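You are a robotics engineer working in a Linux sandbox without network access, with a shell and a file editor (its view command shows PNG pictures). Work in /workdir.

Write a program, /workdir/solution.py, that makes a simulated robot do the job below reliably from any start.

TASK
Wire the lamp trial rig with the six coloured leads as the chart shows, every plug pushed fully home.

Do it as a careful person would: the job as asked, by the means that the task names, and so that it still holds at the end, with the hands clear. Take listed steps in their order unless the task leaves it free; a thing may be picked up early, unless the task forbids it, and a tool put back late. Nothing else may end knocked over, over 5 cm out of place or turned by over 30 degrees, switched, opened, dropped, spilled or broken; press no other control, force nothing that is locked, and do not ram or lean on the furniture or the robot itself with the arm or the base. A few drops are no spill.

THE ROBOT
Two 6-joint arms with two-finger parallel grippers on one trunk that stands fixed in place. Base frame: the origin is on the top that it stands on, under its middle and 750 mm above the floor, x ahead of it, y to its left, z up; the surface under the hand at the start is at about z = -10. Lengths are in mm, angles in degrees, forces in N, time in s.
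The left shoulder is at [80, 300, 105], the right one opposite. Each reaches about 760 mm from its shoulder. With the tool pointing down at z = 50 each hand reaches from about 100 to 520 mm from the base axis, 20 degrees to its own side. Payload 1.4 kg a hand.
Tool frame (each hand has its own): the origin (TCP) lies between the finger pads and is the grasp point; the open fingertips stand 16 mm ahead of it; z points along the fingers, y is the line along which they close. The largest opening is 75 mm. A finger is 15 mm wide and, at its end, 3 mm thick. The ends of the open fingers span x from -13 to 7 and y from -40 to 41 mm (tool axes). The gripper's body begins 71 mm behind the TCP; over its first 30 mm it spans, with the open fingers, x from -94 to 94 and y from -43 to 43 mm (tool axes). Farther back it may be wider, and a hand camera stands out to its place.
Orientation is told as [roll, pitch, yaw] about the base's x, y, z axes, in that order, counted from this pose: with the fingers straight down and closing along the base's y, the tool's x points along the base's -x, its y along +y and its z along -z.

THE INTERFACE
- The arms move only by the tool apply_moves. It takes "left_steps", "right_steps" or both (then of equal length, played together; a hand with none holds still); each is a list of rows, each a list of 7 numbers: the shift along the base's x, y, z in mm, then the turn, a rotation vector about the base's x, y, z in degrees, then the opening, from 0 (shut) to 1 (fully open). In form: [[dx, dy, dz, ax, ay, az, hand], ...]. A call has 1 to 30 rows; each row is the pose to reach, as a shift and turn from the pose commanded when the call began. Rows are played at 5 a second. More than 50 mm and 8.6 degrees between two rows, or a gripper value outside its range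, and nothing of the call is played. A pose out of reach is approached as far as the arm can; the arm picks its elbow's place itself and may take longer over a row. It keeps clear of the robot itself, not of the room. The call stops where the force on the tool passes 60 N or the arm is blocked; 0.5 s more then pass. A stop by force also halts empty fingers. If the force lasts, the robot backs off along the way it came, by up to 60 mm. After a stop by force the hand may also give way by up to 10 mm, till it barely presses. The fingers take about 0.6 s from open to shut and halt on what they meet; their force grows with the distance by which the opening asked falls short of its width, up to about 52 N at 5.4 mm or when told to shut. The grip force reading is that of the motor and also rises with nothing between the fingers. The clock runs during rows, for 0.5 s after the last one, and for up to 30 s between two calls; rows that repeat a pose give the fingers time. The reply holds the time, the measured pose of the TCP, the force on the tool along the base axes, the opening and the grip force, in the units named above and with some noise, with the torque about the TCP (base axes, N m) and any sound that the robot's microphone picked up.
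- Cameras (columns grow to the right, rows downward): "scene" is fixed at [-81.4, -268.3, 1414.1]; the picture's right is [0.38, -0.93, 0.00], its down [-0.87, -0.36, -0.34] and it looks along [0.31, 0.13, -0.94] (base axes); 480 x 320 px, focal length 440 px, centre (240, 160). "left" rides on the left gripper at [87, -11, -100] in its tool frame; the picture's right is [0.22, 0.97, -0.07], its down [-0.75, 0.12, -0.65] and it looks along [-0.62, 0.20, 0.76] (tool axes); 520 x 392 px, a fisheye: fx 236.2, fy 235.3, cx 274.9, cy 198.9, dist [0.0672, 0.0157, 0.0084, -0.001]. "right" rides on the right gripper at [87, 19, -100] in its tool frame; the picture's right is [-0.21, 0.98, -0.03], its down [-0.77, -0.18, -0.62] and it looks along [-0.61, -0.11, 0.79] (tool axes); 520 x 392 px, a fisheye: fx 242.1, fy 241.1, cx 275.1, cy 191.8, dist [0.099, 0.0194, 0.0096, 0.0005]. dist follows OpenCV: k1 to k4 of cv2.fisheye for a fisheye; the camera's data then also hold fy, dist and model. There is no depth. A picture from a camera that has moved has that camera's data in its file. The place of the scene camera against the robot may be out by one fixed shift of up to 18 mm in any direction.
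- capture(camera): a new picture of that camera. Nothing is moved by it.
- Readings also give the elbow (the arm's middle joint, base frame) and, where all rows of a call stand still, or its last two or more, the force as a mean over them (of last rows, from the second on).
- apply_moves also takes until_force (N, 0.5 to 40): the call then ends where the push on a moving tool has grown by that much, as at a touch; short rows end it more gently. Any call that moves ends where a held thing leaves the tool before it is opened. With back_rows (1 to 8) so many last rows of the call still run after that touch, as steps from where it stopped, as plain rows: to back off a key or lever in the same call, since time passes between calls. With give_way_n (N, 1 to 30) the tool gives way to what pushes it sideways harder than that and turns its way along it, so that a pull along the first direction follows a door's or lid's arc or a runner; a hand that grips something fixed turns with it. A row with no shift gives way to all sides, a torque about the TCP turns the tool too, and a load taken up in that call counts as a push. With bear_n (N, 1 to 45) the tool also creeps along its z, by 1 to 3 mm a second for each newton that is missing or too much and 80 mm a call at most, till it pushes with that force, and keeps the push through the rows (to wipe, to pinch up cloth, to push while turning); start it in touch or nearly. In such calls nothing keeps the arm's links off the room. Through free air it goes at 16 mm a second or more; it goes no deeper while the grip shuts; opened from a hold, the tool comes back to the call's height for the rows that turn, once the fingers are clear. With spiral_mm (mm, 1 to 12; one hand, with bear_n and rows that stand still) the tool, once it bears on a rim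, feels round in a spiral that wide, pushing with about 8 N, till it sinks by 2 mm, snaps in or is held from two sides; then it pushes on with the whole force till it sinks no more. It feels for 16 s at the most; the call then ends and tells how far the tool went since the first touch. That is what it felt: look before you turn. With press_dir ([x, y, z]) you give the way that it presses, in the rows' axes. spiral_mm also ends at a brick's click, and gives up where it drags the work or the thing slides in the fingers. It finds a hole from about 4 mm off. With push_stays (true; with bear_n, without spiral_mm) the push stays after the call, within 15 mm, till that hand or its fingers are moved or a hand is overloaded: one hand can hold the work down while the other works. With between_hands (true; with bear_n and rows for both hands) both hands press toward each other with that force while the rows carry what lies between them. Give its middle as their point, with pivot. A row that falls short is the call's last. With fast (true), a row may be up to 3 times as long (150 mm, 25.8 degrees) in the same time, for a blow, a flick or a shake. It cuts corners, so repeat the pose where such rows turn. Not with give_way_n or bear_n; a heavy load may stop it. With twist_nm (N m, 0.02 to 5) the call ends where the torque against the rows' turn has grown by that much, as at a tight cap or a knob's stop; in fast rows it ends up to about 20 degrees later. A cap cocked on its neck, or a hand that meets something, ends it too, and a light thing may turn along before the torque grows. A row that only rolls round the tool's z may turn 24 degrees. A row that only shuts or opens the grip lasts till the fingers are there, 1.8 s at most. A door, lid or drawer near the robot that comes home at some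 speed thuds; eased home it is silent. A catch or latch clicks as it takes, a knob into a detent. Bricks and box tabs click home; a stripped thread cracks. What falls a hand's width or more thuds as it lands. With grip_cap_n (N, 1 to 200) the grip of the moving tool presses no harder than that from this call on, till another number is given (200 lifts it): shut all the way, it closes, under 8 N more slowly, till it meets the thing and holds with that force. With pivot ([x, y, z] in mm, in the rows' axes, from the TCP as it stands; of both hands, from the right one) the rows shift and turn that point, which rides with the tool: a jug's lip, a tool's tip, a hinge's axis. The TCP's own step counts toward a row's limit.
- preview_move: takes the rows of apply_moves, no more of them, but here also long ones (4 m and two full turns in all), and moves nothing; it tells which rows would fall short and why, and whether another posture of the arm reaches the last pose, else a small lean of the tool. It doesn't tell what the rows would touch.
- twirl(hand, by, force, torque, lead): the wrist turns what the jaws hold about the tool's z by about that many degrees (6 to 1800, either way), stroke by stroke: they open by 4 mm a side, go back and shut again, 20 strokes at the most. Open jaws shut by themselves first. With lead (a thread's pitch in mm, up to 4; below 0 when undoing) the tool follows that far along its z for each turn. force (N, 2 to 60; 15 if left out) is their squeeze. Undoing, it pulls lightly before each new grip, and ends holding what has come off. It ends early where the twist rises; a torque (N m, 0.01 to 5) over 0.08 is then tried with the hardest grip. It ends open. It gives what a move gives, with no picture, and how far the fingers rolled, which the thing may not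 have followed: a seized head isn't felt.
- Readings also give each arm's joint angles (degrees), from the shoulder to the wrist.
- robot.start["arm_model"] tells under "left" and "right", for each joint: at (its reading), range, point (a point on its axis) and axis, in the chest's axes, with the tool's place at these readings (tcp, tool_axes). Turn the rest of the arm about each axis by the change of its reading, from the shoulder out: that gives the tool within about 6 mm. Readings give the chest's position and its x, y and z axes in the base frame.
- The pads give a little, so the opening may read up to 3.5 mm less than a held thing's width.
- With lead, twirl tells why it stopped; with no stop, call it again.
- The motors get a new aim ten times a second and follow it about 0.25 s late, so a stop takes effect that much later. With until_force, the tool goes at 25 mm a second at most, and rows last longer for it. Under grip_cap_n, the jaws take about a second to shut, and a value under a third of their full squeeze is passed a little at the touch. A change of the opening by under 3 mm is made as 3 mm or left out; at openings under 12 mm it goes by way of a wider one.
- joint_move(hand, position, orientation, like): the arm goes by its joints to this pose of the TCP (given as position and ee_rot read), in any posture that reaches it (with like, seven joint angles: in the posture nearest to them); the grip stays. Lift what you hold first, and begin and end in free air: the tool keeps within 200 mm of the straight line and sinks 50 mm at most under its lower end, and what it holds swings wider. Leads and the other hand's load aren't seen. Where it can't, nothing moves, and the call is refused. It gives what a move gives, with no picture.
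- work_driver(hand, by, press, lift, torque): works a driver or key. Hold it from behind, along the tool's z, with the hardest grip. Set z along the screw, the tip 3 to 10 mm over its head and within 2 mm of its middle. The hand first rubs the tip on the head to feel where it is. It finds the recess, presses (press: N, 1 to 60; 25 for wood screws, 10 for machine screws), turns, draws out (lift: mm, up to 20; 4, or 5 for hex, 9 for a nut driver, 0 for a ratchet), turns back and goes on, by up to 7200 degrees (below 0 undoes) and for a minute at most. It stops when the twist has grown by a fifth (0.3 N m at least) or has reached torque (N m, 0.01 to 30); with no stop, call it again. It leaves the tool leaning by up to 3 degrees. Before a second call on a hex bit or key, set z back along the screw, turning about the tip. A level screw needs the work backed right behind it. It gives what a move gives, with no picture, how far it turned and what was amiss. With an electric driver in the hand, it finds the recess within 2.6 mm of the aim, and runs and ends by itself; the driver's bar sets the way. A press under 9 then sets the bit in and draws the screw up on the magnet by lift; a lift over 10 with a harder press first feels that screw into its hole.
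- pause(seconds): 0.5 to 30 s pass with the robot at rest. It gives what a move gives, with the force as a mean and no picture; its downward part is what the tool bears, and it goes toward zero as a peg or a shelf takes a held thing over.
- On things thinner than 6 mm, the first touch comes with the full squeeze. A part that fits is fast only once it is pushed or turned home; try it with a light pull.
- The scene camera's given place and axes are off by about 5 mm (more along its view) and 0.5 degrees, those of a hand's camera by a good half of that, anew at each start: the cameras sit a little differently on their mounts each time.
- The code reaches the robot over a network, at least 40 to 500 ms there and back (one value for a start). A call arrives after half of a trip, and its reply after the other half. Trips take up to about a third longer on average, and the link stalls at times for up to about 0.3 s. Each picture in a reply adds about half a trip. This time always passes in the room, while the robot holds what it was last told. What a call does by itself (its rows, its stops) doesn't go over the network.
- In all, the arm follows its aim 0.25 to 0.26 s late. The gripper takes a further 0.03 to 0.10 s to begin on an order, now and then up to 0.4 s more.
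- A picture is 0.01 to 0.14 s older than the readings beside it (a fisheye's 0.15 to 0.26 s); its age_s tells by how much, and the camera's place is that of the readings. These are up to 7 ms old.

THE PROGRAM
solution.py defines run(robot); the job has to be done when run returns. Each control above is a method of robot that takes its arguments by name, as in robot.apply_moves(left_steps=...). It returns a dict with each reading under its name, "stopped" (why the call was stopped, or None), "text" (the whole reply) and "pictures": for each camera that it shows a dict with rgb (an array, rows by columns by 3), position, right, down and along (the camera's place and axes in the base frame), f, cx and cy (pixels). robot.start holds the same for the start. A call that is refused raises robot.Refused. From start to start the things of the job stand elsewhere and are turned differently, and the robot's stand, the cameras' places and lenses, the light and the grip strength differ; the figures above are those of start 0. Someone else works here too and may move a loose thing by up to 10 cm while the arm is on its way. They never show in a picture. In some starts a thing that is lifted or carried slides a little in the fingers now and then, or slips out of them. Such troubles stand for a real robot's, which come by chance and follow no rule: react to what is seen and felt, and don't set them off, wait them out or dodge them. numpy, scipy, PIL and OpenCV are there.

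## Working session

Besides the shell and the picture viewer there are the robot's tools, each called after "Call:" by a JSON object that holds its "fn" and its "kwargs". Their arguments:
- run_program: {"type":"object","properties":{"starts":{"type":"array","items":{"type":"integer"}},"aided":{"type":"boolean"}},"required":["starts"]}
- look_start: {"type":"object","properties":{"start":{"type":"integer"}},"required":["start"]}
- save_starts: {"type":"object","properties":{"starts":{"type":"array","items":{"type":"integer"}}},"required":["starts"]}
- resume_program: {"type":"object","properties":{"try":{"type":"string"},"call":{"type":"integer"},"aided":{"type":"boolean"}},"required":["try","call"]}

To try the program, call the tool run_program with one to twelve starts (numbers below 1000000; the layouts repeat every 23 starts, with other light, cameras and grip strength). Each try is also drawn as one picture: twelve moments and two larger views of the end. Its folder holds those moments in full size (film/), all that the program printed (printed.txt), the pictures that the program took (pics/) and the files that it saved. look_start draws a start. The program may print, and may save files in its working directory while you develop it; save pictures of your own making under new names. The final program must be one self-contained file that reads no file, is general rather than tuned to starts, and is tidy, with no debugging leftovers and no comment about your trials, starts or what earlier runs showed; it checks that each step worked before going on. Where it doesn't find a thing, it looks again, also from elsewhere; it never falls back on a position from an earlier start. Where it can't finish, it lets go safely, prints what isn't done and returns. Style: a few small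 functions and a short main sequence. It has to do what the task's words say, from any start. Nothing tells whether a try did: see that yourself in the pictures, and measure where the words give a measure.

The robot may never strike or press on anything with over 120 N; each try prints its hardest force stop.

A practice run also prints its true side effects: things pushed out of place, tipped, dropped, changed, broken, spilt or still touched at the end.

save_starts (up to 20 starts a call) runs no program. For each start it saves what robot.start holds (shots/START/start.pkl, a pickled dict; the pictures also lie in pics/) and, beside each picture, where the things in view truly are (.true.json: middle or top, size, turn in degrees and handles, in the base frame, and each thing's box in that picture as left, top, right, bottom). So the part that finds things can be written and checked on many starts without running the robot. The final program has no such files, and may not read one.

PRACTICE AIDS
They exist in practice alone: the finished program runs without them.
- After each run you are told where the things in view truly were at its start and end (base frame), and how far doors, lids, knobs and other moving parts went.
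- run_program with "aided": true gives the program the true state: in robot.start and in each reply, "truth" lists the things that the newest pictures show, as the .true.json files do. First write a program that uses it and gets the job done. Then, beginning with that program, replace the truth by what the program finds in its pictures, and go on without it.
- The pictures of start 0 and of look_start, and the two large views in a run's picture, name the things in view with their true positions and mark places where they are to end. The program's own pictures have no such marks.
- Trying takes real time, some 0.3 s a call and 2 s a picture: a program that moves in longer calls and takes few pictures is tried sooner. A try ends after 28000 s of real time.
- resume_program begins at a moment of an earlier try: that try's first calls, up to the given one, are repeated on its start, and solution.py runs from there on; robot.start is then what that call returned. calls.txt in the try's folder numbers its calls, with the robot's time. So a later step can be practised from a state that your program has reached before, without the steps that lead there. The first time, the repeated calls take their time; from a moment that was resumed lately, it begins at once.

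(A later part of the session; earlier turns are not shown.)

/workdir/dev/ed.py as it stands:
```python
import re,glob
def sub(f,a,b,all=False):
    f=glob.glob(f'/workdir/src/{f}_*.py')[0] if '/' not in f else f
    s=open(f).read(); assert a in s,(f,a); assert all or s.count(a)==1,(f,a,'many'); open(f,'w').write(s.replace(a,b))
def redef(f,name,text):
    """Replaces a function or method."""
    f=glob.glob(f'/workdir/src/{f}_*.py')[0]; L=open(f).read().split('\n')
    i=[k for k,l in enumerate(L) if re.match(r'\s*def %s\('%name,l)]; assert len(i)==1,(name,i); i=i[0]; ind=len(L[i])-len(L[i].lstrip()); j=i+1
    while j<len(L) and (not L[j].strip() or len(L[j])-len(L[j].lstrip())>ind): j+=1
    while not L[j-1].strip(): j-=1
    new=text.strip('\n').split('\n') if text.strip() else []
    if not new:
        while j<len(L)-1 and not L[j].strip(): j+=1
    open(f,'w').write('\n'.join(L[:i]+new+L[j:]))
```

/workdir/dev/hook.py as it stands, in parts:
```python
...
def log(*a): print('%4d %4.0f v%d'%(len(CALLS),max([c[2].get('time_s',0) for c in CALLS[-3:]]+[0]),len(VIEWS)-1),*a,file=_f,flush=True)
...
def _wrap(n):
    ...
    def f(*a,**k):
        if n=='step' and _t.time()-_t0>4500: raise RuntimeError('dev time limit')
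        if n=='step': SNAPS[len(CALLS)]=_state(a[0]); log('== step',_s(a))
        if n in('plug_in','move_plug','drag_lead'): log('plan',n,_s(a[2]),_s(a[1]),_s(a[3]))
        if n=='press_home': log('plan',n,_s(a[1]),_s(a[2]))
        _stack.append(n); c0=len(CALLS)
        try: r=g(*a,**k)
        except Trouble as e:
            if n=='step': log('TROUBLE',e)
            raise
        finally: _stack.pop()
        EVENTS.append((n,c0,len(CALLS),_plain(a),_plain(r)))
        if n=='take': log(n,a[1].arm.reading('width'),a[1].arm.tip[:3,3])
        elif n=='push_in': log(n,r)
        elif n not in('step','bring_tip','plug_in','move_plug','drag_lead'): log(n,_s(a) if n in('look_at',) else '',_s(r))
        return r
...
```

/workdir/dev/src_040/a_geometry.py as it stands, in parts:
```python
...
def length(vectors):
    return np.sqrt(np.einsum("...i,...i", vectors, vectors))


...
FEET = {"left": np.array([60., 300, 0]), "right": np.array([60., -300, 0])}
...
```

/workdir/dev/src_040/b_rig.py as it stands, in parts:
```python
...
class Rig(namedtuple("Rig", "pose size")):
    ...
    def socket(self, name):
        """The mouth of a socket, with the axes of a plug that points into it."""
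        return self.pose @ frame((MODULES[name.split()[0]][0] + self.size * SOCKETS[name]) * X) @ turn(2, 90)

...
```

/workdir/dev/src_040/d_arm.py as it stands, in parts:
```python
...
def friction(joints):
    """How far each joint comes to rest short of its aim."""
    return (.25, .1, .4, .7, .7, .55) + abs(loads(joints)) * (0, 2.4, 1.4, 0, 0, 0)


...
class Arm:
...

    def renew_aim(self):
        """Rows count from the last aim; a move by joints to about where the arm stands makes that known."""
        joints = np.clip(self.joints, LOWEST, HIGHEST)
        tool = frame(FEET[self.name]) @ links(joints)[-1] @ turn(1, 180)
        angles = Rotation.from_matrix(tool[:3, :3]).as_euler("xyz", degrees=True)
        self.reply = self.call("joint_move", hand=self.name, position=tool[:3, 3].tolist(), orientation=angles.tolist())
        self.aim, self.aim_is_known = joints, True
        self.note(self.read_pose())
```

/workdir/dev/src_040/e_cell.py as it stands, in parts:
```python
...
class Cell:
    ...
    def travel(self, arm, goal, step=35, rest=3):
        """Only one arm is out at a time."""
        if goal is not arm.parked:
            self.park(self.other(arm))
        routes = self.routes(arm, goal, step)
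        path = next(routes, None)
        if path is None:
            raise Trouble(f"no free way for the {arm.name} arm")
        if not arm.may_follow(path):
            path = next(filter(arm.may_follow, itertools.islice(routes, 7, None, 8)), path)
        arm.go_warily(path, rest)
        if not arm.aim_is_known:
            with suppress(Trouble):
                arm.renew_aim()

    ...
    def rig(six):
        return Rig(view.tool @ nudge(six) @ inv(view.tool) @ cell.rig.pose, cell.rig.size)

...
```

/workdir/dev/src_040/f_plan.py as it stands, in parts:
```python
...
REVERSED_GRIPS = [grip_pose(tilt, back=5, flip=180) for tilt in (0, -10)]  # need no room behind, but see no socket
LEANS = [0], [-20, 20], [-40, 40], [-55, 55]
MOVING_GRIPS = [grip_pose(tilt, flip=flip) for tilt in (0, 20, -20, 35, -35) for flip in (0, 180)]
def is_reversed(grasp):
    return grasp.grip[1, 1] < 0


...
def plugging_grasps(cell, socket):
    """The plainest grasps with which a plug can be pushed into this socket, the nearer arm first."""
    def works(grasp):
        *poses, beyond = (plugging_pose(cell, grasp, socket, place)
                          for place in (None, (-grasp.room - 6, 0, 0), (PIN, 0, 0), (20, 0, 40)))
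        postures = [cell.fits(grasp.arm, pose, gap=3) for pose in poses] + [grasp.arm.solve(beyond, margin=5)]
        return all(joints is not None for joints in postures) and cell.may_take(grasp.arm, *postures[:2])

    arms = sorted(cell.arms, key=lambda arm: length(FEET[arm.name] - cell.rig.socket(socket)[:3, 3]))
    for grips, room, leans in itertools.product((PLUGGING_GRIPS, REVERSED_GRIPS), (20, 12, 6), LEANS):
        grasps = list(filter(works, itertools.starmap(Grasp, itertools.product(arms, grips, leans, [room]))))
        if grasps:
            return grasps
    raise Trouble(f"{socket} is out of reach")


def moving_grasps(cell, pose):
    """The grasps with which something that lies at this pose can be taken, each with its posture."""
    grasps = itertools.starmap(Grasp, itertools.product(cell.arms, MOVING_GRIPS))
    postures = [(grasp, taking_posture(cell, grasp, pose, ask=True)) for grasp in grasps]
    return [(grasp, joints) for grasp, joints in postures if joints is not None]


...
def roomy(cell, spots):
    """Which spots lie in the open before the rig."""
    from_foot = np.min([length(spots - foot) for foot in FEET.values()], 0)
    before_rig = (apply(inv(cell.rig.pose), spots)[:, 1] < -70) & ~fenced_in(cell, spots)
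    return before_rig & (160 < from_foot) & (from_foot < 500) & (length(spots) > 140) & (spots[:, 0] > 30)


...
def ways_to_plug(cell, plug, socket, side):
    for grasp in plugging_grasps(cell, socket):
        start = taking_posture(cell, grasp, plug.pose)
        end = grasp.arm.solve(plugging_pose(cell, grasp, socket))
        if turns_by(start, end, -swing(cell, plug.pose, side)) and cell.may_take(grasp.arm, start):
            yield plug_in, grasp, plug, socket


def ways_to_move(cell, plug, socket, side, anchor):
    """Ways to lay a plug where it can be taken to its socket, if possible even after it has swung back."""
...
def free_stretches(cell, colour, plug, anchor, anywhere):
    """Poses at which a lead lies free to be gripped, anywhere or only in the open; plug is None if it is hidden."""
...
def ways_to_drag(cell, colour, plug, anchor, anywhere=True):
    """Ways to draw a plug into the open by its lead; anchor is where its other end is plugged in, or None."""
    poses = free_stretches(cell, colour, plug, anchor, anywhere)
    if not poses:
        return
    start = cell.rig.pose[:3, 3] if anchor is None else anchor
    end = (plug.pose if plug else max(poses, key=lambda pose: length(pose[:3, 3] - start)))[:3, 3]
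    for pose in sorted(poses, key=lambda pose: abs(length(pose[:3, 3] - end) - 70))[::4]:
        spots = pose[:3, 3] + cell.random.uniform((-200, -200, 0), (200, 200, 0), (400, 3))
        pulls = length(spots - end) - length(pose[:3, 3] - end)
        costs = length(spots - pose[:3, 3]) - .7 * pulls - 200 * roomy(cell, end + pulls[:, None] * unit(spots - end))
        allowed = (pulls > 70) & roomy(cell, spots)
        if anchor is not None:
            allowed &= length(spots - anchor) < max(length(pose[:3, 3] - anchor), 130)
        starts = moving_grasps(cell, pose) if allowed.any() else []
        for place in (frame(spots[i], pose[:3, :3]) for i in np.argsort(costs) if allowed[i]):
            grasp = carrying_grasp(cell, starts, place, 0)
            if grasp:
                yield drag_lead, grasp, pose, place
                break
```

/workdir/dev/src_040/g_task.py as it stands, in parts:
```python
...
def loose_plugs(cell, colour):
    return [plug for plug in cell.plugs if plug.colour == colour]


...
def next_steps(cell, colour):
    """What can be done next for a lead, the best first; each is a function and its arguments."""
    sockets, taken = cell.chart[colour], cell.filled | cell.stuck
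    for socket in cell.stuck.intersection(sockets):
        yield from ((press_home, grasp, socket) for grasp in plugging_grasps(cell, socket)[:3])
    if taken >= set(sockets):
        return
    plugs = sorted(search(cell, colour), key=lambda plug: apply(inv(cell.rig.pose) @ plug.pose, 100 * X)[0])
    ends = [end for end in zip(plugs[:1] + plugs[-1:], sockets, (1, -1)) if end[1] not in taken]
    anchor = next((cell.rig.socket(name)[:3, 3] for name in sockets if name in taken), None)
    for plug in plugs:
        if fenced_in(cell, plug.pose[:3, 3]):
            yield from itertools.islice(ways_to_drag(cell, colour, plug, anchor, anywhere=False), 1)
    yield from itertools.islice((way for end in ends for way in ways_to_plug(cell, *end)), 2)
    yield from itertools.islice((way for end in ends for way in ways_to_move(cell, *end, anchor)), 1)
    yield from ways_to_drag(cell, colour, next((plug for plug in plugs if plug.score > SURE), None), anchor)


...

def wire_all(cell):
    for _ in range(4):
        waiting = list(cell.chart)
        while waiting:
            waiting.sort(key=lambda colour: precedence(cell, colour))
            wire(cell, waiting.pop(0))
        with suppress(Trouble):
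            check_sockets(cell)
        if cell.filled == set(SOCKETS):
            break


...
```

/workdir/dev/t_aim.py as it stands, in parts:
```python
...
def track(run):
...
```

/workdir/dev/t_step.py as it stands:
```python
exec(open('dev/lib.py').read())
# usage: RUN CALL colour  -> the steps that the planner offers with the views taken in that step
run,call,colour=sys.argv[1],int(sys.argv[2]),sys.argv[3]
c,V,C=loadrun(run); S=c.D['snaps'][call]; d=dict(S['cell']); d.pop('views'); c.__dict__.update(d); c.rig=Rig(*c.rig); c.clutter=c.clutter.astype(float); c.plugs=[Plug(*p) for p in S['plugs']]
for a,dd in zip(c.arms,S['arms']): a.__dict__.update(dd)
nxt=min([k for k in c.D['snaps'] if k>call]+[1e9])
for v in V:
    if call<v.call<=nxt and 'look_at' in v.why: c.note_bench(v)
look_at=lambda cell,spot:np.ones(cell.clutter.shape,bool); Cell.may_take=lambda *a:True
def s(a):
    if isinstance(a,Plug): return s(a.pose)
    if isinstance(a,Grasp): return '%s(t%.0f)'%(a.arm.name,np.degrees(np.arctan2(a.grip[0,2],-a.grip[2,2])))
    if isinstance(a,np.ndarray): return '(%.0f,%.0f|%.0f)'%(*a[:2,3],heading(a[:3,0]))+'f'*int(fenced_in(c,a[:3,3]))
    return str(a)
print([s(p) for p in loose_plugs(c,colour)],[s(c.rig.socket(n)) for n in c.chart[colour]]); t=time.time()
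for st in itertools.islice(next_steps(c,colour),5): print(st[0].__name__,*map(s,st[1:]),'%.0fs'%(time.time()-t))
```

```bash
cd /workdir && cat > /tmp/a.py <<'E'
import sys; sys.argv=sys.argv[:1]
exec(open('dev/t_aim.py').read())
np.set_printoptions(precision=1)
for f in sorted(glob.glob('runs/0[34]*/log.pkl')):
    run=f.split('/')[1]
    if run<'031' or run[:3] in('035','036'): continue
    T=list(track(run)); o=''
    for arm in FEET:
        M=[(i,abs((ja-j)/friction(j)).max(),ja-j) for i,n,a,rest,kn,ja,j,d,k,r in T if a==arm and rest and kn and r[a+'_position'][2]>55]
        x=np.array([m[1] for m in M]); o+=' %s %.1f/%.1f/%d'%(arm[0],np.median(x),x.max(),(x>4).sum())
    print(run[9:],o,end=' | ')
print()
T=list(track('040_start5000'))
for i,n,a,rest,kn,ja,j,d,k,r in T:
    if a=='left' and i<484 and (rest or n!='apply_moves'): print(i,n[0],'%.1f'%abs((ja-j)/friction(j)).max(),end='; ')
E
python3 /tmp/a.py
```

```text
59  l 1.7/3.4/0 r 1.6/3.5/0 | 60  l 2.6/7.8/4 r 1.5/3.3/0 | 62  l 1.7/3.8/0 r 1.6/3.3/0 | 77  l 2.0/5.8/3 r 1.6/4.0/0 | 112  l 1.7/4.6/1 r 1.9/7.4/5 | 63  l 1.8/5.7/2 r 1.9/7.9/1 | 64  l 1.7/3.7/0 r 1.7/5.3/1 | 65  l 1.8/4.1/1 r 1.5/3.4/0 | 67  l 1.7/5.3/1 r 1.5/4.4/2 | 116  l 2.7/6.5/10 r 1.7/6.3/4 | 93  l 3.2/19.1/35 r 2.1/15.4/27 | 2303  l 1.7/4.7/1 r 2.1/6.1/1 | 2305  l 1.8/4.6/1 r 1.7/5.1/4 | 2319  l 1.9/12.2/17 r 1.9/15.6/28 | 2320  l 1.5/3.2/0 r 1.8/3.0/0 | 2304  l 1.6/3.5/0 r 2.2/10.1/8 | 2306  l 2.2/4.1/1 r 1.4/3.3/0 | 2307  l 2.0/7.2/18 r 1.6/4.1/1 | 2312  l 1.4/3.6/0 r 1.6/4.2/1 | 2315  l 4.0/14.2/22 r 1.5/3.0/0 | 2322  l 1.7/3.9/0 r 2.2/7.2/11 | 2300  l 1.9/7.0/4 r 1.9/4.1/1 | 2301  l 1.6/3.3/0 r 1.9/22.6/4 | 2302  l 2.0/7.2/5 r 1.3/2.2/0 | 2309  l 1.6/3.1/0 r 1.8/4.7/1 | 2310  l 3.0/7.8/8 r 1.6/4.3/2 | 2311  l 2.0/5.5/3 r 1.9/7.1/6 | 2317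  l 1.9/5.1/3 r 1.8/4.0/0 | 2321  l 1.6/4.0/1 r 1.5/10.2/3 | 2324  l 2.1/10.3/10 r 1.7/4.8/4 | 2342  l 1.5/3.0/0 r 1.4/3.9/0 | 2343  l 1.5/2.5/0 r 1.5/3.3/0 | 2365  l 2.2/8.1/6 r 1.6/3.0/0 | 2308  l 2.5/20.3/33 r 1.7/9.0/12 | 2313  l 2.4/13.0/2 r 1.8/5.5/1 | 2314  l 1.4/2.1/0 r 1.4/3.3/0 | 2316  l 1.6/3.5/0 r 1.8/12.8/3 | 5000  l 2.9/14.8/15 r 1.8/7.4/4 | 5001  l 1.5/2.8/0 r 1.5/2.3/0 | 5002  l 1.7/5.7/1 r 1.8/6.7/6 | 5003  l 1.8/5.8/2 r 1.7/4.1/1 | 5004  l 2.2/6.1/6 r 1.5/3.2/0 | 5005  l 1.8/4.3/1 r 1.5/3.4/0 | 5006  l 1.5/3.6/0 r 1.7/4.7/1 | 5007  l 1.7/4.0/1 r 1.5/5.3/2 | 5008  l 1.6/3.3/0 r 1.5/2.6/0 | 5009  l 1.7/5.1/1 r 1.7/4.2/1 | 5010  l 1.8/6.0/2 r 1.5/5.1/1 | 5011  l 1.5/2.9/0 r 1.6/14.2/8 | 
5 j 0.6; 10 a 3.2; 13 a 1.3; 16 a 3.4; 19 a 2.1; 22 a 2.5; 25 a 1.2; 28 a 1.2; 31 a 1.5; 34 a 2.3; 37 a 4.5; 40 a 1.6; 43 a 2.0; 153 a 4.9; 160 a 1.7; 161 a 2.3; 163 a 3.5; 164 a 3.0; 165 a 3.1; 166 a 5.3; 167 a 4.9; 168 a 3.9; 169 S 0.0; 174 a 2.9; 175 j 0.3; 191 a 1.4; 194 a 2.9; 204 a 2.1; 209 a 1.5; 212 a 2.2; 219 a 1.4; 221 a 1.6; 222 a 2.2; 223 a 1.7; 224 a 3.0; 225 a 2.7; 226 S 0.0; 236 j 0.9; 276 a 1.5; 279 a 2.6; 286 a 1.4; 288 a 1.6; 289 a 1.7; 290 a 1.3; 291 a 1.0; 292 a 1.4; 293 a 1.7; 316 a 2.6; 
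```

```bash
cd /workdir && cat > /tmp/e.py <<'E'
exec(open('dev/ed.py').read())
sub('e','''        if not arm.aim_is_known:
''','''        if not arm.aim_is_known or rest and arm.is_off_aim():
''')
sub('d','''    def renew_aim(self):''','''    def is_off_aim(self):
        """Whether the arm, at rest in free air, is farther from its supposed aim than friction explains."""
        return np.any(abs(self.aim - self.joints) > 2.5 * friction(self.joints))

    def renew_aim(self):''')
sub('f','''def moving_grasps(cell, pose):''','''def is_cramped(cell, socket):
    plainest = plugging_grasps(cell, socket)[0]
    return is_reversed(plainest) or plainest.room < ROOMS[0] or abs(plainest.lean) > 20


def moving_grasps(cell, pose):''')
sub('f','REVERSED_GRIPS), (20, 12, 6), LEANS)','REVERSED_GRIPS), ROOMS, LEANS)')
sub('f','LEANS = [0],','ROOMS = 20, 12, 6\nLEANS = [0],')
sub('g','''    yield from itertools.islice((way for end in ends for way in ways_to_plug(cell, *end)), 2)
''','''    for end in ends:
        if anchor is None and is_cramped(cell, end[1]):  # goes first, while the lead can still be laid freely
            yield from itertools.islice(itertools.chain(ways_to_plug(cell, *end), ways_to_move(cell, *end, None)), 1)
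    yield from itertools.islice((way for end in ends for way in ways_to_plug(cell, *end)), 2)
''')
sub('g','''def wire_all(cell):
    for _ in range(4):''','''def wire_all(cell):
    for _ in range(6):''')
E
grep -q is_cramped src/g_task.py || python3 /tmp/e.py
python3 dev/t_step.py 040_start5011 257 brown; python3 dev/t_step.py 038_start2324 153 yellow
cat > /tmp/a.py <<'E'
import sys; sys.argv=['','040_start5011','304','brown']
exec(open('dev/t_step.py').read())
p=loose_plugs(c,colour)[0]; anchor=c.rig.socket('SURGE IN')[:3,3]
print('plug grasps',len(moving_grasps(c,p.pose)))
for q in free_stretches(c,colour,p,anchor,True)[::3]: print(s(q),'%.0f'%length(q[:3,3]-anchor),[s(g) for g,_ in moving_grasps(c,q)])
E
python3 /tmp/a.py
```

```text
['(315,-146|22)', '(179,43|99)'] ['(168,143|46)', '(232,80|46)']
move_plug left(t20) (179,43|99) (111,-111|169) 0s
plug_in right(t36) (315,-146|22) SURGE IN 1s
plug_in right(t40) (315,-146|22) SURGE IN 1s
move_plug left(t20) (179,43|99) (136,50|142) 1s
['(199,-345|138)', '(281,-639|-84)'] ['(333,-298|2)', '(338,-448|2)']
plug_in right(t36) (281,-639|-84) WARM IN 0s
plug_in right(t40) (281,-639|-84) WARM IN 0s
move_plug right(t20) (199,-345|138) (262,-340|51) 0s
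['(162,69|29)'] ['(168,143|46)', '(232,80|46)']
plug grasps 0
(120,40|45) 124 ['left(t0)', 'right(t0)']
(128,46|45) 115 []
```

```bash
cd /workdir && cat > /tmp/e.py <<'E'
exec(open('dev/ed.py').read())
sub('f','''        allowed = (pulls > 70) & roomy(cell, spots)
''','''        costs += 500 * (pulls < 70)
        allowed = (pulls > 35) & roomy(cell, spots)
''')
E
grep -q "pulls > 70" src/f_plan.py && python3 /tmp/e.py; for k in 304 320 855 877; do python3 dev/t_step.py 040_start5011 $k brown | head -3; done; cat src/*.py | awk 'length>120' | wc -l; sed -i 's/_t0>4500/_t0>7000/' dev/hook.py; dev/build.sh dev/hook.py; for s in 5034 5057 5080 5015 5038 5061 5022 5023; do echo -n "$((s%23)) "; done
```

```text
['(162,69|29)'] ['(168,143|46)', '(232,80|46)']
drag_lead left(t0) (120,40|45) (191,-35|45) 1s
['(162,69|29)'] ['(168,143|46)', '(232,80|46)']
['(184,91|32)'] ['(168,143|46)', '(232,80|46)']
drag_lead left(t20) (134,48|60) (162,-18|60) 2s
drag_lead right(t20) (122,34|60) (198,-28|60) 2s
['(184,90|30)'] ['(168,143|46)', '(232,80|46)']
move_plug left(t35) (184,90|30) (192,17|53) 0s
drag_lead left(t-0) (116,20|75) (195,-44|75) 2s
0
1643 solution.py
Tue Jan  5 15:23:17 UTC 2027
20 20 20 1 1 1 8 9 
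```

Call:
{"fn": "run_program", "kwargs": {"starts": [5034,5057,5080,5015,5038,5061,5022,5023]}}

```text
start 5034: the program ran to its end; ended at 3541 s after 3162 calls; force stops 0; side effects: none; picture: runs/041_start5034/film.png
truly, at the start (base frame, mm): brown rig lead middle [228.0, -95.0, -2.0]; brown lead plug middle [193.0, 41.0, 2.0], turned 9.0 degrees; brown lead plug middle [323.0, -164.0, 2.0], turned 105.0 degrees; black rig lead middle [138.0, -236.0, -2.0]; black lead plug middle [102.0, -84.0, 2.0], turned 17.0 degrees; black lead plug middle [173.0, -388.0, 2.0], turned -176.0 degrees; purple rig lead middle [195.0, -65.0, 0.0]; purple lead plug middle [97.0, 30.0, 2.0], turned -118.0 degrees; purple lead plug middle [227.0, -201.0, 2.0], turned -17.0 degrees; red rig lead middle [380.0, -359.0, -2.0]; red lead plug middle [210.0, -264.0, 2.0], turned 61.0 degrees; red lead plug middle [470.0, -526.0, 2.0], turned -178.0 degrees; yellow rig lead middle [560.0, -356.0, -2.0]; yellow lead plug middle [448.0, -254.0, 2.0], turned -127.0 degrees; yellow lead plug middle [627.0, -493.0, 2.0], turned 15.0 degrees; white rig lead middle [514.0, -427.0, -2.0]
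truly, at the end (base frame, mm): brown rig lead middle [145.0, 75.0, 22.0]; brown lead plug middle [176.0, 131.0, 38.0], turned 129.0 degrees; brown lead plug middle [158.0, 133.0, 2.0], turned 36.0 degrees; black rig lead middle [270.0, -73.0, 25.0]; black lead plug middle [267.0, 39.0, 38.0], turned -41.0 degrees; black lead plug middle [377.0, -74.0, 38.0], turned -48.0 degrees; purple rig lead middle [317.0, -118.0, 28.0]; purple lead plug middle [321.0, -17.0, 38.0], turned -48.0 degrees; purple lead plug middle [405.0, -103.0, 38.0], turned -69.0 degrees; red rig lead middle [481.0, -296.0, 24.0]; red lead plug middle [438.0, -136.0, 38.0], turned -44.0 degrees; red lead plug middle [635.0, -338.0, 38.0], turned 135.0 degrees; yellow rig lead middle [468.0, -276.0, 22.0]; yellow lead plug middle [466.0, -165.0, 38.0], turned -44.0 degrees; yellow lead plug middle [571.0, -272.0, 38.0], turned -46.0 degrees; white rig lead middle [588.0, -424.0, 15.0]
hing left the tool; the commanded pose is now the measured one
brown lead: no brown plug can be found and reached
white lead: the white plug is not where it was seen
white lead: no white plug can be found and reached
white lead: the white plug is not where it was seen
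white lead: no white plug can be found and reached
white lead: no white plug can be found and reached
white lead: no white plug can be found and reached
brown lead: the brown plug is not where it was seen
brown lead: no brown plug can be found and reached
brown lead: no brown plug can be found and reached
brown lead: no brown plug can be found and reached
brown lead: no brown plug can be found and reached
white lead: the white plug is not where it was seen
white lead: no white plug can be found and reached
white lead: no white plug can be found and reached
white lead: no white plug can be found and reached
white lead: no white plug can be found and reached
brown lead: no brown plug can be found and reached
brown lead: no brown plug can be found and reached
brown lead: no brown plug can be found and reached
brown lead: no brown plug can be found and reached
brown lead: no brown plug can be found and reached
white lead: the lead was not gripped
white lead: the white plug is not where it was seen
white lead: no white plug can be found and reached
white lead: no white plug can be found and reached
white lead: no white plug can be found and reached
brown lead: no brown plug can be found and reached
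brown lead: no brown plug can be found and reached
brown lead: no brown plug can be found and reached
brown lead: no brown plug can be found and reached
brown lead: no brown plug can be found and reached
white lead: no white plug can be found and reached
white lead: no white plug can be found and reached
white lead: no white plug can be found and reached
white lead: no white plug can be found and reached
white lead: no white plug can be found and reached
brown lead: no brown plug can be found and reached
brown lead: no brown plug can be found and reached
brown lead: no brown plug can be found and reached
brown lead: no brown plug can be found and reached
brown lead: no brown plug can be found and reached
white lead: no white plug can be found and reached
white lead: no white plug can be found and reached
white lead: no white plug can be found and reached
white lead: no white plug can be found and reached
white lead: no white plug can be found and reached
Not done: no plug is home in DRIVER 3, SURGE IN.

start 5057: the program ran to its end; ended at 1198 s after 973 calls; force stops 0; side effects: none; picture: runs/041_start5057/film.png
truly, at the start (base frame, mm): brown rig lead middle [228.0, -95.0, -2.0]; brown lead plug middle [323.0, -158.0, 2.0], turned 110.0 degrees; black rig lead middle [138.0, -236.0, -2.0]; black lead plug middle [173.0, -388.0, 2.0], turned -176.0 degrees; purple rig lead middle [195.0, -65.0, 0.0]; purple lead plug middle [222.0, -201.0, 2.0], turned -21.0 degrees; red rig lead middle [380.0, -359.0, -2.0]; red lead plug middle [210.0, -264.0, 2.0], turned 61.0 degrees; red lead plug middle [470.0, -526.0, 2.0], turned -178.0 degrees; yellow rig lead middle [560.0, -356.0, -2.0]; yellow lead plug middle [449.0, -254.0, 2.0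], turned -126.0 degrees; yellow lead plug middle [627.0, -494.0, 2.0], turned 15.0 degrees; white rig lead middle [512.0, -426.0, -2.0]; white lead plug middle [395.0, -275.0, 2.0], turned -129.0 degrees; white lead plug middle [518.0, -617.0, 2.0], turned -22.0 degrees
truly, at the end (base frame, mm): brown rig lead middle [154.0, 42.0, 29.0]; brown lead plug middle [176.0, 132.0, 37.0], turned -38.0 degrees; brown lead plug middle [239.0, 68.0, 38.0], turned -46.0 degrees; black rig lead middle [271.0, -71.0, 21.0]; black lead plug middle [267.0, 39.0, 38.0], turned 109.0 degrees; black lead plug middle [377.0, -74.0, 38.0], turned 52.0 degrees; purple rig lead middle [312.0, -116.0, 28.0]; purple lead plug middle [321.0, -17.0, 38.0], turned 77.0 degrees; purple lead plug middle [405.0, -103.0, 38.0], turned -46.0 degrees; red rig lead middle [482.0, -294.0, 20.0]; red lead plug middle [438.0, -136.0, 38.0], turned -56.0 degrees; red lead plug middle [635.0, -338.0, 38.0], turned 135.0 degrees; yellow rig lead middle [477.0, -278.0, 28.0]; yellow lead plug middle [466.0, -166.0, 38.0], turned -45.0 degrees; yellow lead plug middle [571.0, -272.0, 38.0], turned -45.0 degrees; white rig lead middle [541.0, -350.0, 22.0]
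black lead: the black plug is not where it was seen
black lead: the black plug is not where it was seen
black lead: the black plug is not where it was seen
black lead: the black plug is not where it was seen
black lead: the black plug is not where it was seen
purple lead: the purple plug is not where it was seen
All twelve plugs are home.

start 5080: the program ran to its end; ended at 1313 s after 945 calls; force stops 0; side effects: none; picture: runs/041_start5080/film.png
truly, at the start (base frame, mm): brown rig lead middle [230.0, -95.0, -2.0]; brown lead plug middle [323.0, -152.0, 2.0], turned 115.0 degrees; black rig lead middle [138.0, -236.0, -2.0]; black lead plug middle [173.0, -388.0, 2.0], turned -176.0 degrees; purple rig lead middle [196.0, -66.0, 0.0]; purple lead plug middle [98.0, 29.0, 2.0], turned -119.0 degrees; purple lead plug middle [217.0, -199.0, 2.0], turned -28.0 degrees; red rig lead middle [380.0, -357.0, -2.0]; red lead plug middle [211.0, -262.0, 2.0], turned 61.0 degrees; red lead plug middle [470.0, -525.0, 2.0], turned -177.0 degrees; yellow rig lead middle [565.0, -355.0, -2.0]; yellow lead plug middle [451.0, -256.0, 2.0], turned -126.0 degrees; yellow lead plug middle [626.0, -493.0, 2.0], turned 9.0 degrees; white rig lead middle [514.0, -427.0, -2.0]; white lead plug middle [398.0, -276.0, 2.0], turned -133.0 degrees; white lead plug middle [518.0, -617.0, 2.0], turned -22.0 degrees
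truly, at the end (base frame, mm): brown rig lead middle [146.0, 60.0, 25.0]; brown lead plug middle [176.0, 132.0, 37.0], turned 14.0 degrees; brown lead plug middle [239.0, 68.0, 38.0], turned 140.0 degrees; black rig lead middle [264.0, -62.0, 27.0]; black lead plug middle [266.0, 37.0, 37.0], turned 14.0 degrees; black lead plug middle [377.0, -74.0, 37.0], turned -52.0 degrees; purple rig lead middle [314.0, -111.0, 20.0]; purple lead plug middle [321.0, -17.0, 38.0], turned 119.0 degrees; purple lead plug middle [405.0, -103.0, 39.0], turned -40.0 degrees; red rig lead middle [484.0, -294.0, 20.0]; red lead plug middle [438.0, -136.0, 38.0], turned -41.0 degrees; red lead plug middle [635.0, -338.0, 38.0], turned 135.0 degrees; yellow rig lead middle [478.0, -278.0, 27.0]; yellow lead plug middle [466.0, -166.0, 38.0], turned -45.0 degrees; yellow lead plug middle [571.0, -272.0, 37.0], turned -47.0 degrees; white rig lead middle [541.0, -351.0, 21.0]
brown lead: the plug doesn't follow the hand
brown lead: the left arm can't reach
All twelve plugs are home.

start 5015: the program ran to its end; ended at 2590 s after 2071 calls; force stops 0; side effects: none; picture: runs/041_start5015/film.png
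truly, at the start (base frame, mm): brown rig lead middle [233.0, -30.0, 1.0]; brown lead plug middle [244.0, 114.0, 5.0], turned 165.0 degrees; brown lead plug middle [244.0, -173.0, 5.0], turned -8.0 degrees; black rig lead middle [119.0, -20.0, 3.0]; black lead plug middle [78.0, 103.0, 5.0], turned 43.0 degrees; black lead plug middle [92.0, -165.0, 5.0], turned 169.0 degrees; purple rig lead middle [140.0, 36.0, 1.0]; purple lead plug middle [107.0, 173.0, 5.0], turned 9.0 degrees; purple lead plug middle [159.0, -97.0, 5.0], turned -80.0 degrees; red rig lead middle [-25.0, -444.0, 1.0]; red lead plug middle [-45.0, -245.0, 5.0], turned -2.0 degrees; red lead plug middle [70.0, -613.0, 5.0], turned -137.0 degrees; yellow rig lead middle [224.0, -494.0, 1.0]; yellow lead plug middle [181.0, -349.0, 5.0], turned -131.0 degrees; yellow lead plug middle [248.0, -647.0, 5.0], turned 4.0 degrees; white rig lead middle [208.0, -405.0, 2.0]
truly, at the end (base frame, mm): brown rig lead middle [233.0, 47.0, 27.0]; brown lead plug middle [307.0, 108.0, 40.0], turned 93.0 degrees; brown lead plug middle [306.0, 18.0, 40.0], turned -93.0 degrees; black rig lead middle [248.0, -122.0, 37.0]; black lead plug middle [304.0, -23.0, 40.0], turned -75.0 degrees; black lead plug middle [304.0, -181.0, 40.0], turned -91.0 degrees; purple rig lead middle [235.0, -173.0, 26.0]; purple lead plug middle [304.0, -101.0, 39.0], turned -57.0 degrees; purple lead plug middle [303.0, -221.0, 40.0], turned -90.0 degrees; red rig lead middle [224.0, -410.0, 23.0]; red lead plug middle [302.0, -267.0, 40.0], turned -89.0 degrees; red lead plug middle [300.0, -549.0, 40.0], turned -118.0 degrees; yellow rig lead middle [228.0, -382.0, 19.0]; yellow lead plug middle [302.0, -307.0, 40.0], turned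 95.0 degrees; yellow lead plug middle [301.0, -457.0, 40.0], turned -91.0 degrees; white rig lead middle [226.0, -494.0, 22.0]
yellow lead: the right arm stopped: out of reach
white lead: the white plug is not where it was seen
white lead: the white plug is not where it was seen
black lead: the plug doesn't follow the hand
black lead: the plug doesn't follow the hand
All twelve plugs are home.

start 5038: the program ran to its end; ended at 1827 s after 1550 calls; force stops 0; side effects: none; picture: runs/041_start5038/film.png
truly, at the start (base frame, mm): brown rig lead middle [235.0, -31.0, 1.0]; brown lead plug middle [241.0, 114.0, 5.0], turned 170.0 degrees; brown lead plug middle [245.0, -174.0, 5.0], turned -7.0 degrees; black rig lead middle [113.0, -19.0, 2.0]; black lead plug middle [80.0, 113.0, 5.0], turned 33.0 degrees; black lead plug middle [90.0, -166.0, 5.0], turned 171.0 degrees; purple rig lead middle [139.0, 35.0, 1.0]; purple lead plug middle [107.0, 173.0, 5.0], turned 9.0 degrees; purple lead plug middle [159.0, -97.0, 5.0], turned -73.0 degrees; red rig lead middle [-25.0, -437.0, 1.0]; red lead plug middle [-44.0, -238.0, 5.0], turned -7.0 degrees; yellow rig lead middle [222.0, -493.0, 1.0]; yellow lead plug middle [181.0, -347.0, 5.0], turned -133.0 degrees; yellow lead plug middle [248.0, -646.0, 5.0], turned 4.0 degrees; white rig lead middle [209.0, -408.0, 2.0]; white lead plug middle [292.0, -224.0, 5.0], turned 169.0 degrees
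truly, at the end (base frame, mm): brown rig lead middle [231.0, 57.0, 26.0]; brown lead plug middle [308.0, 108.0, 40.0], turned 89.0 degrees; brown lead plug middle [306.0, 18.0, 40.0], turned -102.0 degrees; black rig lead middle [231.0, -109.0, 28.0]; black lead plug middle [305.0, -22.0, 40.0], turned -90.0 degrees; black lead plug middle [304.0, -181.0, 41.0], turned 83.0 degrees; purple rig lead middle [232.0, -159.0, 29.0]; purple lead plug middle [305.0, -100.0, 40.0], turned -72.0 degrees; purple lead plug middle [303.0, -221.0, 41.0], turned -80.0 degrees; red rig lead middle [223.0, -406.0, 26.0]; red lead plug middle [303.0, -267.0, 40.0], turned -90.0 degrees; red lead plug middle [300.0, -549.0, 40.0], turned -97.0 degrees; yellow rig lead middle [229.0, -382.0, 19.0]; yellow lead plug middle [302.0, -307.0, 40.0], turned -90.0 degrees; yellow lead plug middle [301.0, -457.0, 41.0], turned -89.0 degrees; white rig lead middle [226.0, -493.0, 24.0]
yellow lead: the right arm stopped: out of reach
purple lead: the left arm stopped: out of reach
All twelve plugs are home.

start 5061: the program ran to its end; ended at 3941 s after 2435 calls; force stops 1, the hardest at 63 N; side effects: none; picture: runs/041_start5061/film.png
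truly, at the start (base frame, mm): brown rig lead middle [232.0, -30.0, 1.0]; brown lead plug middle [244.0, 113.0, 5.0], turned 165.0 degrees; brown lead plug middle [245.0, -173.0, 5.0], turned -7.0 degrees; black rig lead middle [118.0, -20.0, 3.0]; black lead plug middle [79.0, 104.0, 5.0], turned 42.0 degrees; black lead plug middle [92.0, -165.0, 5.0], turned 169.0 degrees; purple rig lead middle [140.0, 35.0, 1.0]; purple lead plug middle [107.0, 173.0, 5.0], turned 10.0 degrees; purple lead plug middle [159.0, -97.0, 5.0], turned -77.0 degrees; red rig lead middle [-25.0, -438.0, 1.0]; red lead plug middle [-44.0, -239.0, 5.0], turned -7.0 degrees; red lead plug middle [67.0, -611.0, 5.0], turned -141.0 degrees; yellow rig lead middle [224.0, -493.0, 1.0]; yellow lead plug middle [180.0, -349.0, 5.0], turned -131.0 degrees; yellow lead plug middle [249.0, -647.0, 5.0], turned 3.0 degrees; white rig lead middle [208.0, -405.0, 2.0]
truly, at the end (base frame, mm): brown rig lead middle [258.0, 22.0, 31.0]; brown lead plug middle [306.0, 107.0, 40.0], turned 86.0 degrees; brown lead plug middle [304.0, 18.0, 40.0], turned -101.0 degrees; black rig lead middle [247.0, -103.0, 27.0]; black lead plug middle [305.0, -23.0, 40.0], turned -87.0 degrees; black lead plug middle [304.0, -181.0, 40.0], turned 90.0 degrees; purple rig lead middle [235.0, -162.0, 29.0]; purple lead plug middle [304.0, -100.0, 40.0], turned -91.0 degrees; purple lead plug middle [303.0, -221.0, 40.0], turned -89.0 degrees; red rig lead middle [226.0, -404.0, 28.0]; red lead plug middle [303.0, -267.0, 40.0], turned -89.0 degrees; red lead plug middle [300.0, -549.0, 40.0], turned -95.0 degrees; yellow rig lead middle [235.0, -393.0, 21.0]; yellow lead plug middle [301.0, -307.0, 40.0], turned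 -74.0 degrees; yellow lead plug middle [301.0, -457.0, 40.0], turned -92.0 degrees; white rig lead middle [228.0, -488.0, 21.0]
yellow lead: the right arm stopped: out of reach
white lead: the white plug is not where it was seen
purple lead: the lead was not gripped
purple lead: the lead was not gripped
black lead: the black plug is not where it was seen
black lead: the black plug is not where it was seen
black lead: the right arm stopped: stopped in row 10 (right hand): the force on the tool passed its limit at 63 N (the readings are from after the stop); the commanded pose is now the measured one
All twelve plugs are home.

start 5022: the program ran to its end; ended at 1656 s after 1201 calls; force stops 0; side effects: none; picture: runs/041_start5022/film.png
truly, at the start (base frame, mm): brown rig lead middle [346.0, 5.0, 2.0]; brown lead plug middle [315.0, 119.0, 5.0], turned -114.0 degrees; brown lead plug middle [298.0, -127.0, 5.0], turned -27.0 degrees; black rig lead middle [182.0, 17.0, 2.0]; black lead plug middle [172.0, 162.0, 5.0], turned 19.0 degrees; black lead plug middle [123.0, -117.0, 5.0], turned -26.0 degrees; purple rig lead middle [237.0, 46.0, 2.0]; purple lead plug middle [226.0, 179.0, 5.0], turned 12.0 degrees; purple lead plug middle [237.0, -86.0, 5.0], turned 21.0 degrees; red rig lead middle [225.0, -517.0, 3.0]; red lead plug middle [312.0, -691.0, 5.0], turned -133.0 degrees; yellow rig lead middle [303.0, -400.0, 2.0]; yellow lead plug middle [316.0, -257.0, 5.0], turned -42.0 degrees; yellow lead plug middle [355.0, -544.0, 5.0], turned -156.0 degrees; white rig lead middle [224.0, -478.0, 3.0]; white lead plug middle [213.0, -274.0, 5.0], turned -6.0 degrees
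truly, at the end (base frame, mm): brown rig lead middle [314.0, 131.0, 24.0]; brown lead plug middle [390.0, 180.0, 39.0], turned -86.0 degrees; brown lead plug middle [389.0, 89.0, 40.0], turned 99.0 degrees; black rig lead middle [317.0, -35.0, 31.0]; black lead plug middle [391.0, -112.0, 40.0], turned -95.0 degrees; purple rig lead middle [319.0, -100.0, 30.0]; purple lead plug middle [390.0, -28.0, 40.0], turned -88.0 degrees; purple lead plug middle [391.0, -151.0, 40.0], turned -93.0 degrees; red rig lead middle [336.0, -337.0, 33.0]; red lead plug middle [391.0, -195.0, 40.0], turned 91.0 degrees; red lead plug middle [393.0, -477.0, 40.0], turned -92.0 degrees; yellow rig lead middle [319.0, -317.0, 20.0]; yellow lead plug middle [391.0, -234.0, 40.0], turned -85.0 degrees; yellow lead plug middle [393.0, -385.0, 40.0], turned -92.0 degrees; white rig lead middle [324.0, -421.0, 23.0]; white lead plug middle [391.0, -273.0, 40.0], turned -83.0 degrees
red lead: the red plug is not where it was seen
red lead: the red plug is not where it was seen
red lead: the red plug is not where it was seen
red lead: the red plug is not where it was seen
red lead: the red plug is not where it was seen
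All twelve plugs are home.

start 5023: the program ran to its end; ended at 852 s after 588 calls; force stops 0; side effects: none; picture: runs/041_start5023/film.png
truly, at the start (base frame, mm): brown rig lead middle [346.0, 65.0, -7.0]; brown lead plug middle [342.0, 207.0, -3.0], turned -160.0 degrees; brown lead plug middle [352.0, -78.0, -3.0], turned 8.0 degrees; black rig lead middle [133.0, -6.0, -7.0]; purple rig lead middle [231.0, 74.0, -7.0]; purple lead plug middle [276.0, 207.0, -3.0], turned 143.0 degrees; red rig lead middle [137.0, -316.0, -7.0]; yellow rig lead middle [350.0, -433.0, -7.0]; yellow lead plug middle [344.0, -281.0, -3.0], turned 30.0 degrees; yellow lead plug middle [339.0, -588.0, -3.0], turned 6.0 degrees; white rig lead middle [269.0, -458.0, -7.0]; white lead plug middle [330.0, -655.0, -3.0], turned 20.0 degrees
truly, at the end (base frame, mm): brown rig lead middle [312.0, 136.0, 21.0]; brown lead plug middle [390.0, 182.0, 32.0], turned -119.0 degrees; brown lead plug middle [387.0, 91.0, 32.0], turned 84.0 degrees; black rig lead middle [310.0, -29.0, 22.0]; black lead plug middle [386.0, 52.0, 32.0], turned 88.0 degrees; black lead plug middle [383.0, -109.0, 32.0], turned -86.0 degrees; purple rig lead middle [309.0, -91.0, 20.0]; purple lead plug middle [384.0, -26.0, 32.0], turned 83.0 degrees; purple lead plug middle [383.0, -148.0, 32.0], turned -93.0 degrees; red rig lead middle [299.0, -335.0, 18.0]; red lead plug middle [381.0, -193.0, 33.0], turned -95.0 degrees; yellow rig lead middle [305.0, -311.0, 14.0]; yellow lead plug middle [381.0, -233.0, 32.0], turned -90.0 degrees; white rig lead middle [302.0, -417.0, 17.0]; white lead plug middle [375.0, -567.0, 32.0], turned 124.0 degrees
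All twelve plugs are home.
```

```bash
cd /workdir && ls && ls dev && wc -l src/* && ls tries 2>/dev/null | tail -12
```

```text
dev
pics
runs
shots
solution.py
src
start0
v
R.txt
build.sh
cache_019_start3.pkl
cache_019_start4.pkl
cache_023_start15.pkl
cache_023_start6.pkl
cache_024_start12.pkl
cache_024_start22.pkl
cache_025_start46.pkl
cache_025_start47.pkl
cache_025_start48.pkl
cache_025_start51.pkl
cache_025_start53.pkl
cache_026_start89.pkl
cache_027_start55.pkl
cache_027_start56.pkl
cache_027_start57.pkl
cache_031_start59.pkl
cache_031_start60.pkl
cache_031_start62.pkl
cache_031_start77.pkl
cache_032_start112.pkl
cache_032_start63.pkl
cache_032_start64.pkl
cache_032_start65.pkl
cache_032_start67.pkl
cache_033_start116.pkl
cache_033_start93.pkl
cal0.pkl
cal23.pkl
cam.py
crop.py
e10.py
e11.py
e12.py
e2.py
e3.py
e4.py
e5.py
e6.py
e7.py
e8.py
e9.py
ed.py
fake.py
fitkin.py
front.png
hook.py
kin.py
lib.py
mont.py
pnp_truth.py
rigmeasure.py
rigs.pkl
sfm.py
sm.py
src_033
src_038
src_040
t.py
t_aim.py
t_blk.py
t_br.py
t_cal.py
t_cal2.py
t_cal3.py
t_calls.py
t_chart.py
t_chart2.py
t_col.py
t_col2.py
t_det.py
t_dim.py
t_end.py
t_f.py
t_gap.py
t_held.py
t_hov.py
t_hov2.py
t_in.py
t_lay.py
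t_lead.py
t_o.py
t_one.py
t_ov.py
t_p.py
t_path.py
t_path2.py
t_pick.py
t_plan.py
t_plan2.py
t_push.py
t_push2.py
t_push3.py
t_reach.py
t_read.py
t_read0.py
t_read2.py
t_sc.py
t_sc2.py
t_self.py
t_snap.py
t_snap2.py
t_spot.py
t_step.py
t_unused.py
t_why.py
  186 src/a_geometry.py
  161 src/b_rig.py
   44 src/bb_chart.py
  180 src/c_plugs.py
  230 src/d_arm.py
  227 src/e_cell.py
  186 src/f_plan.py
  330 src/g_task.py
 1544 total
```

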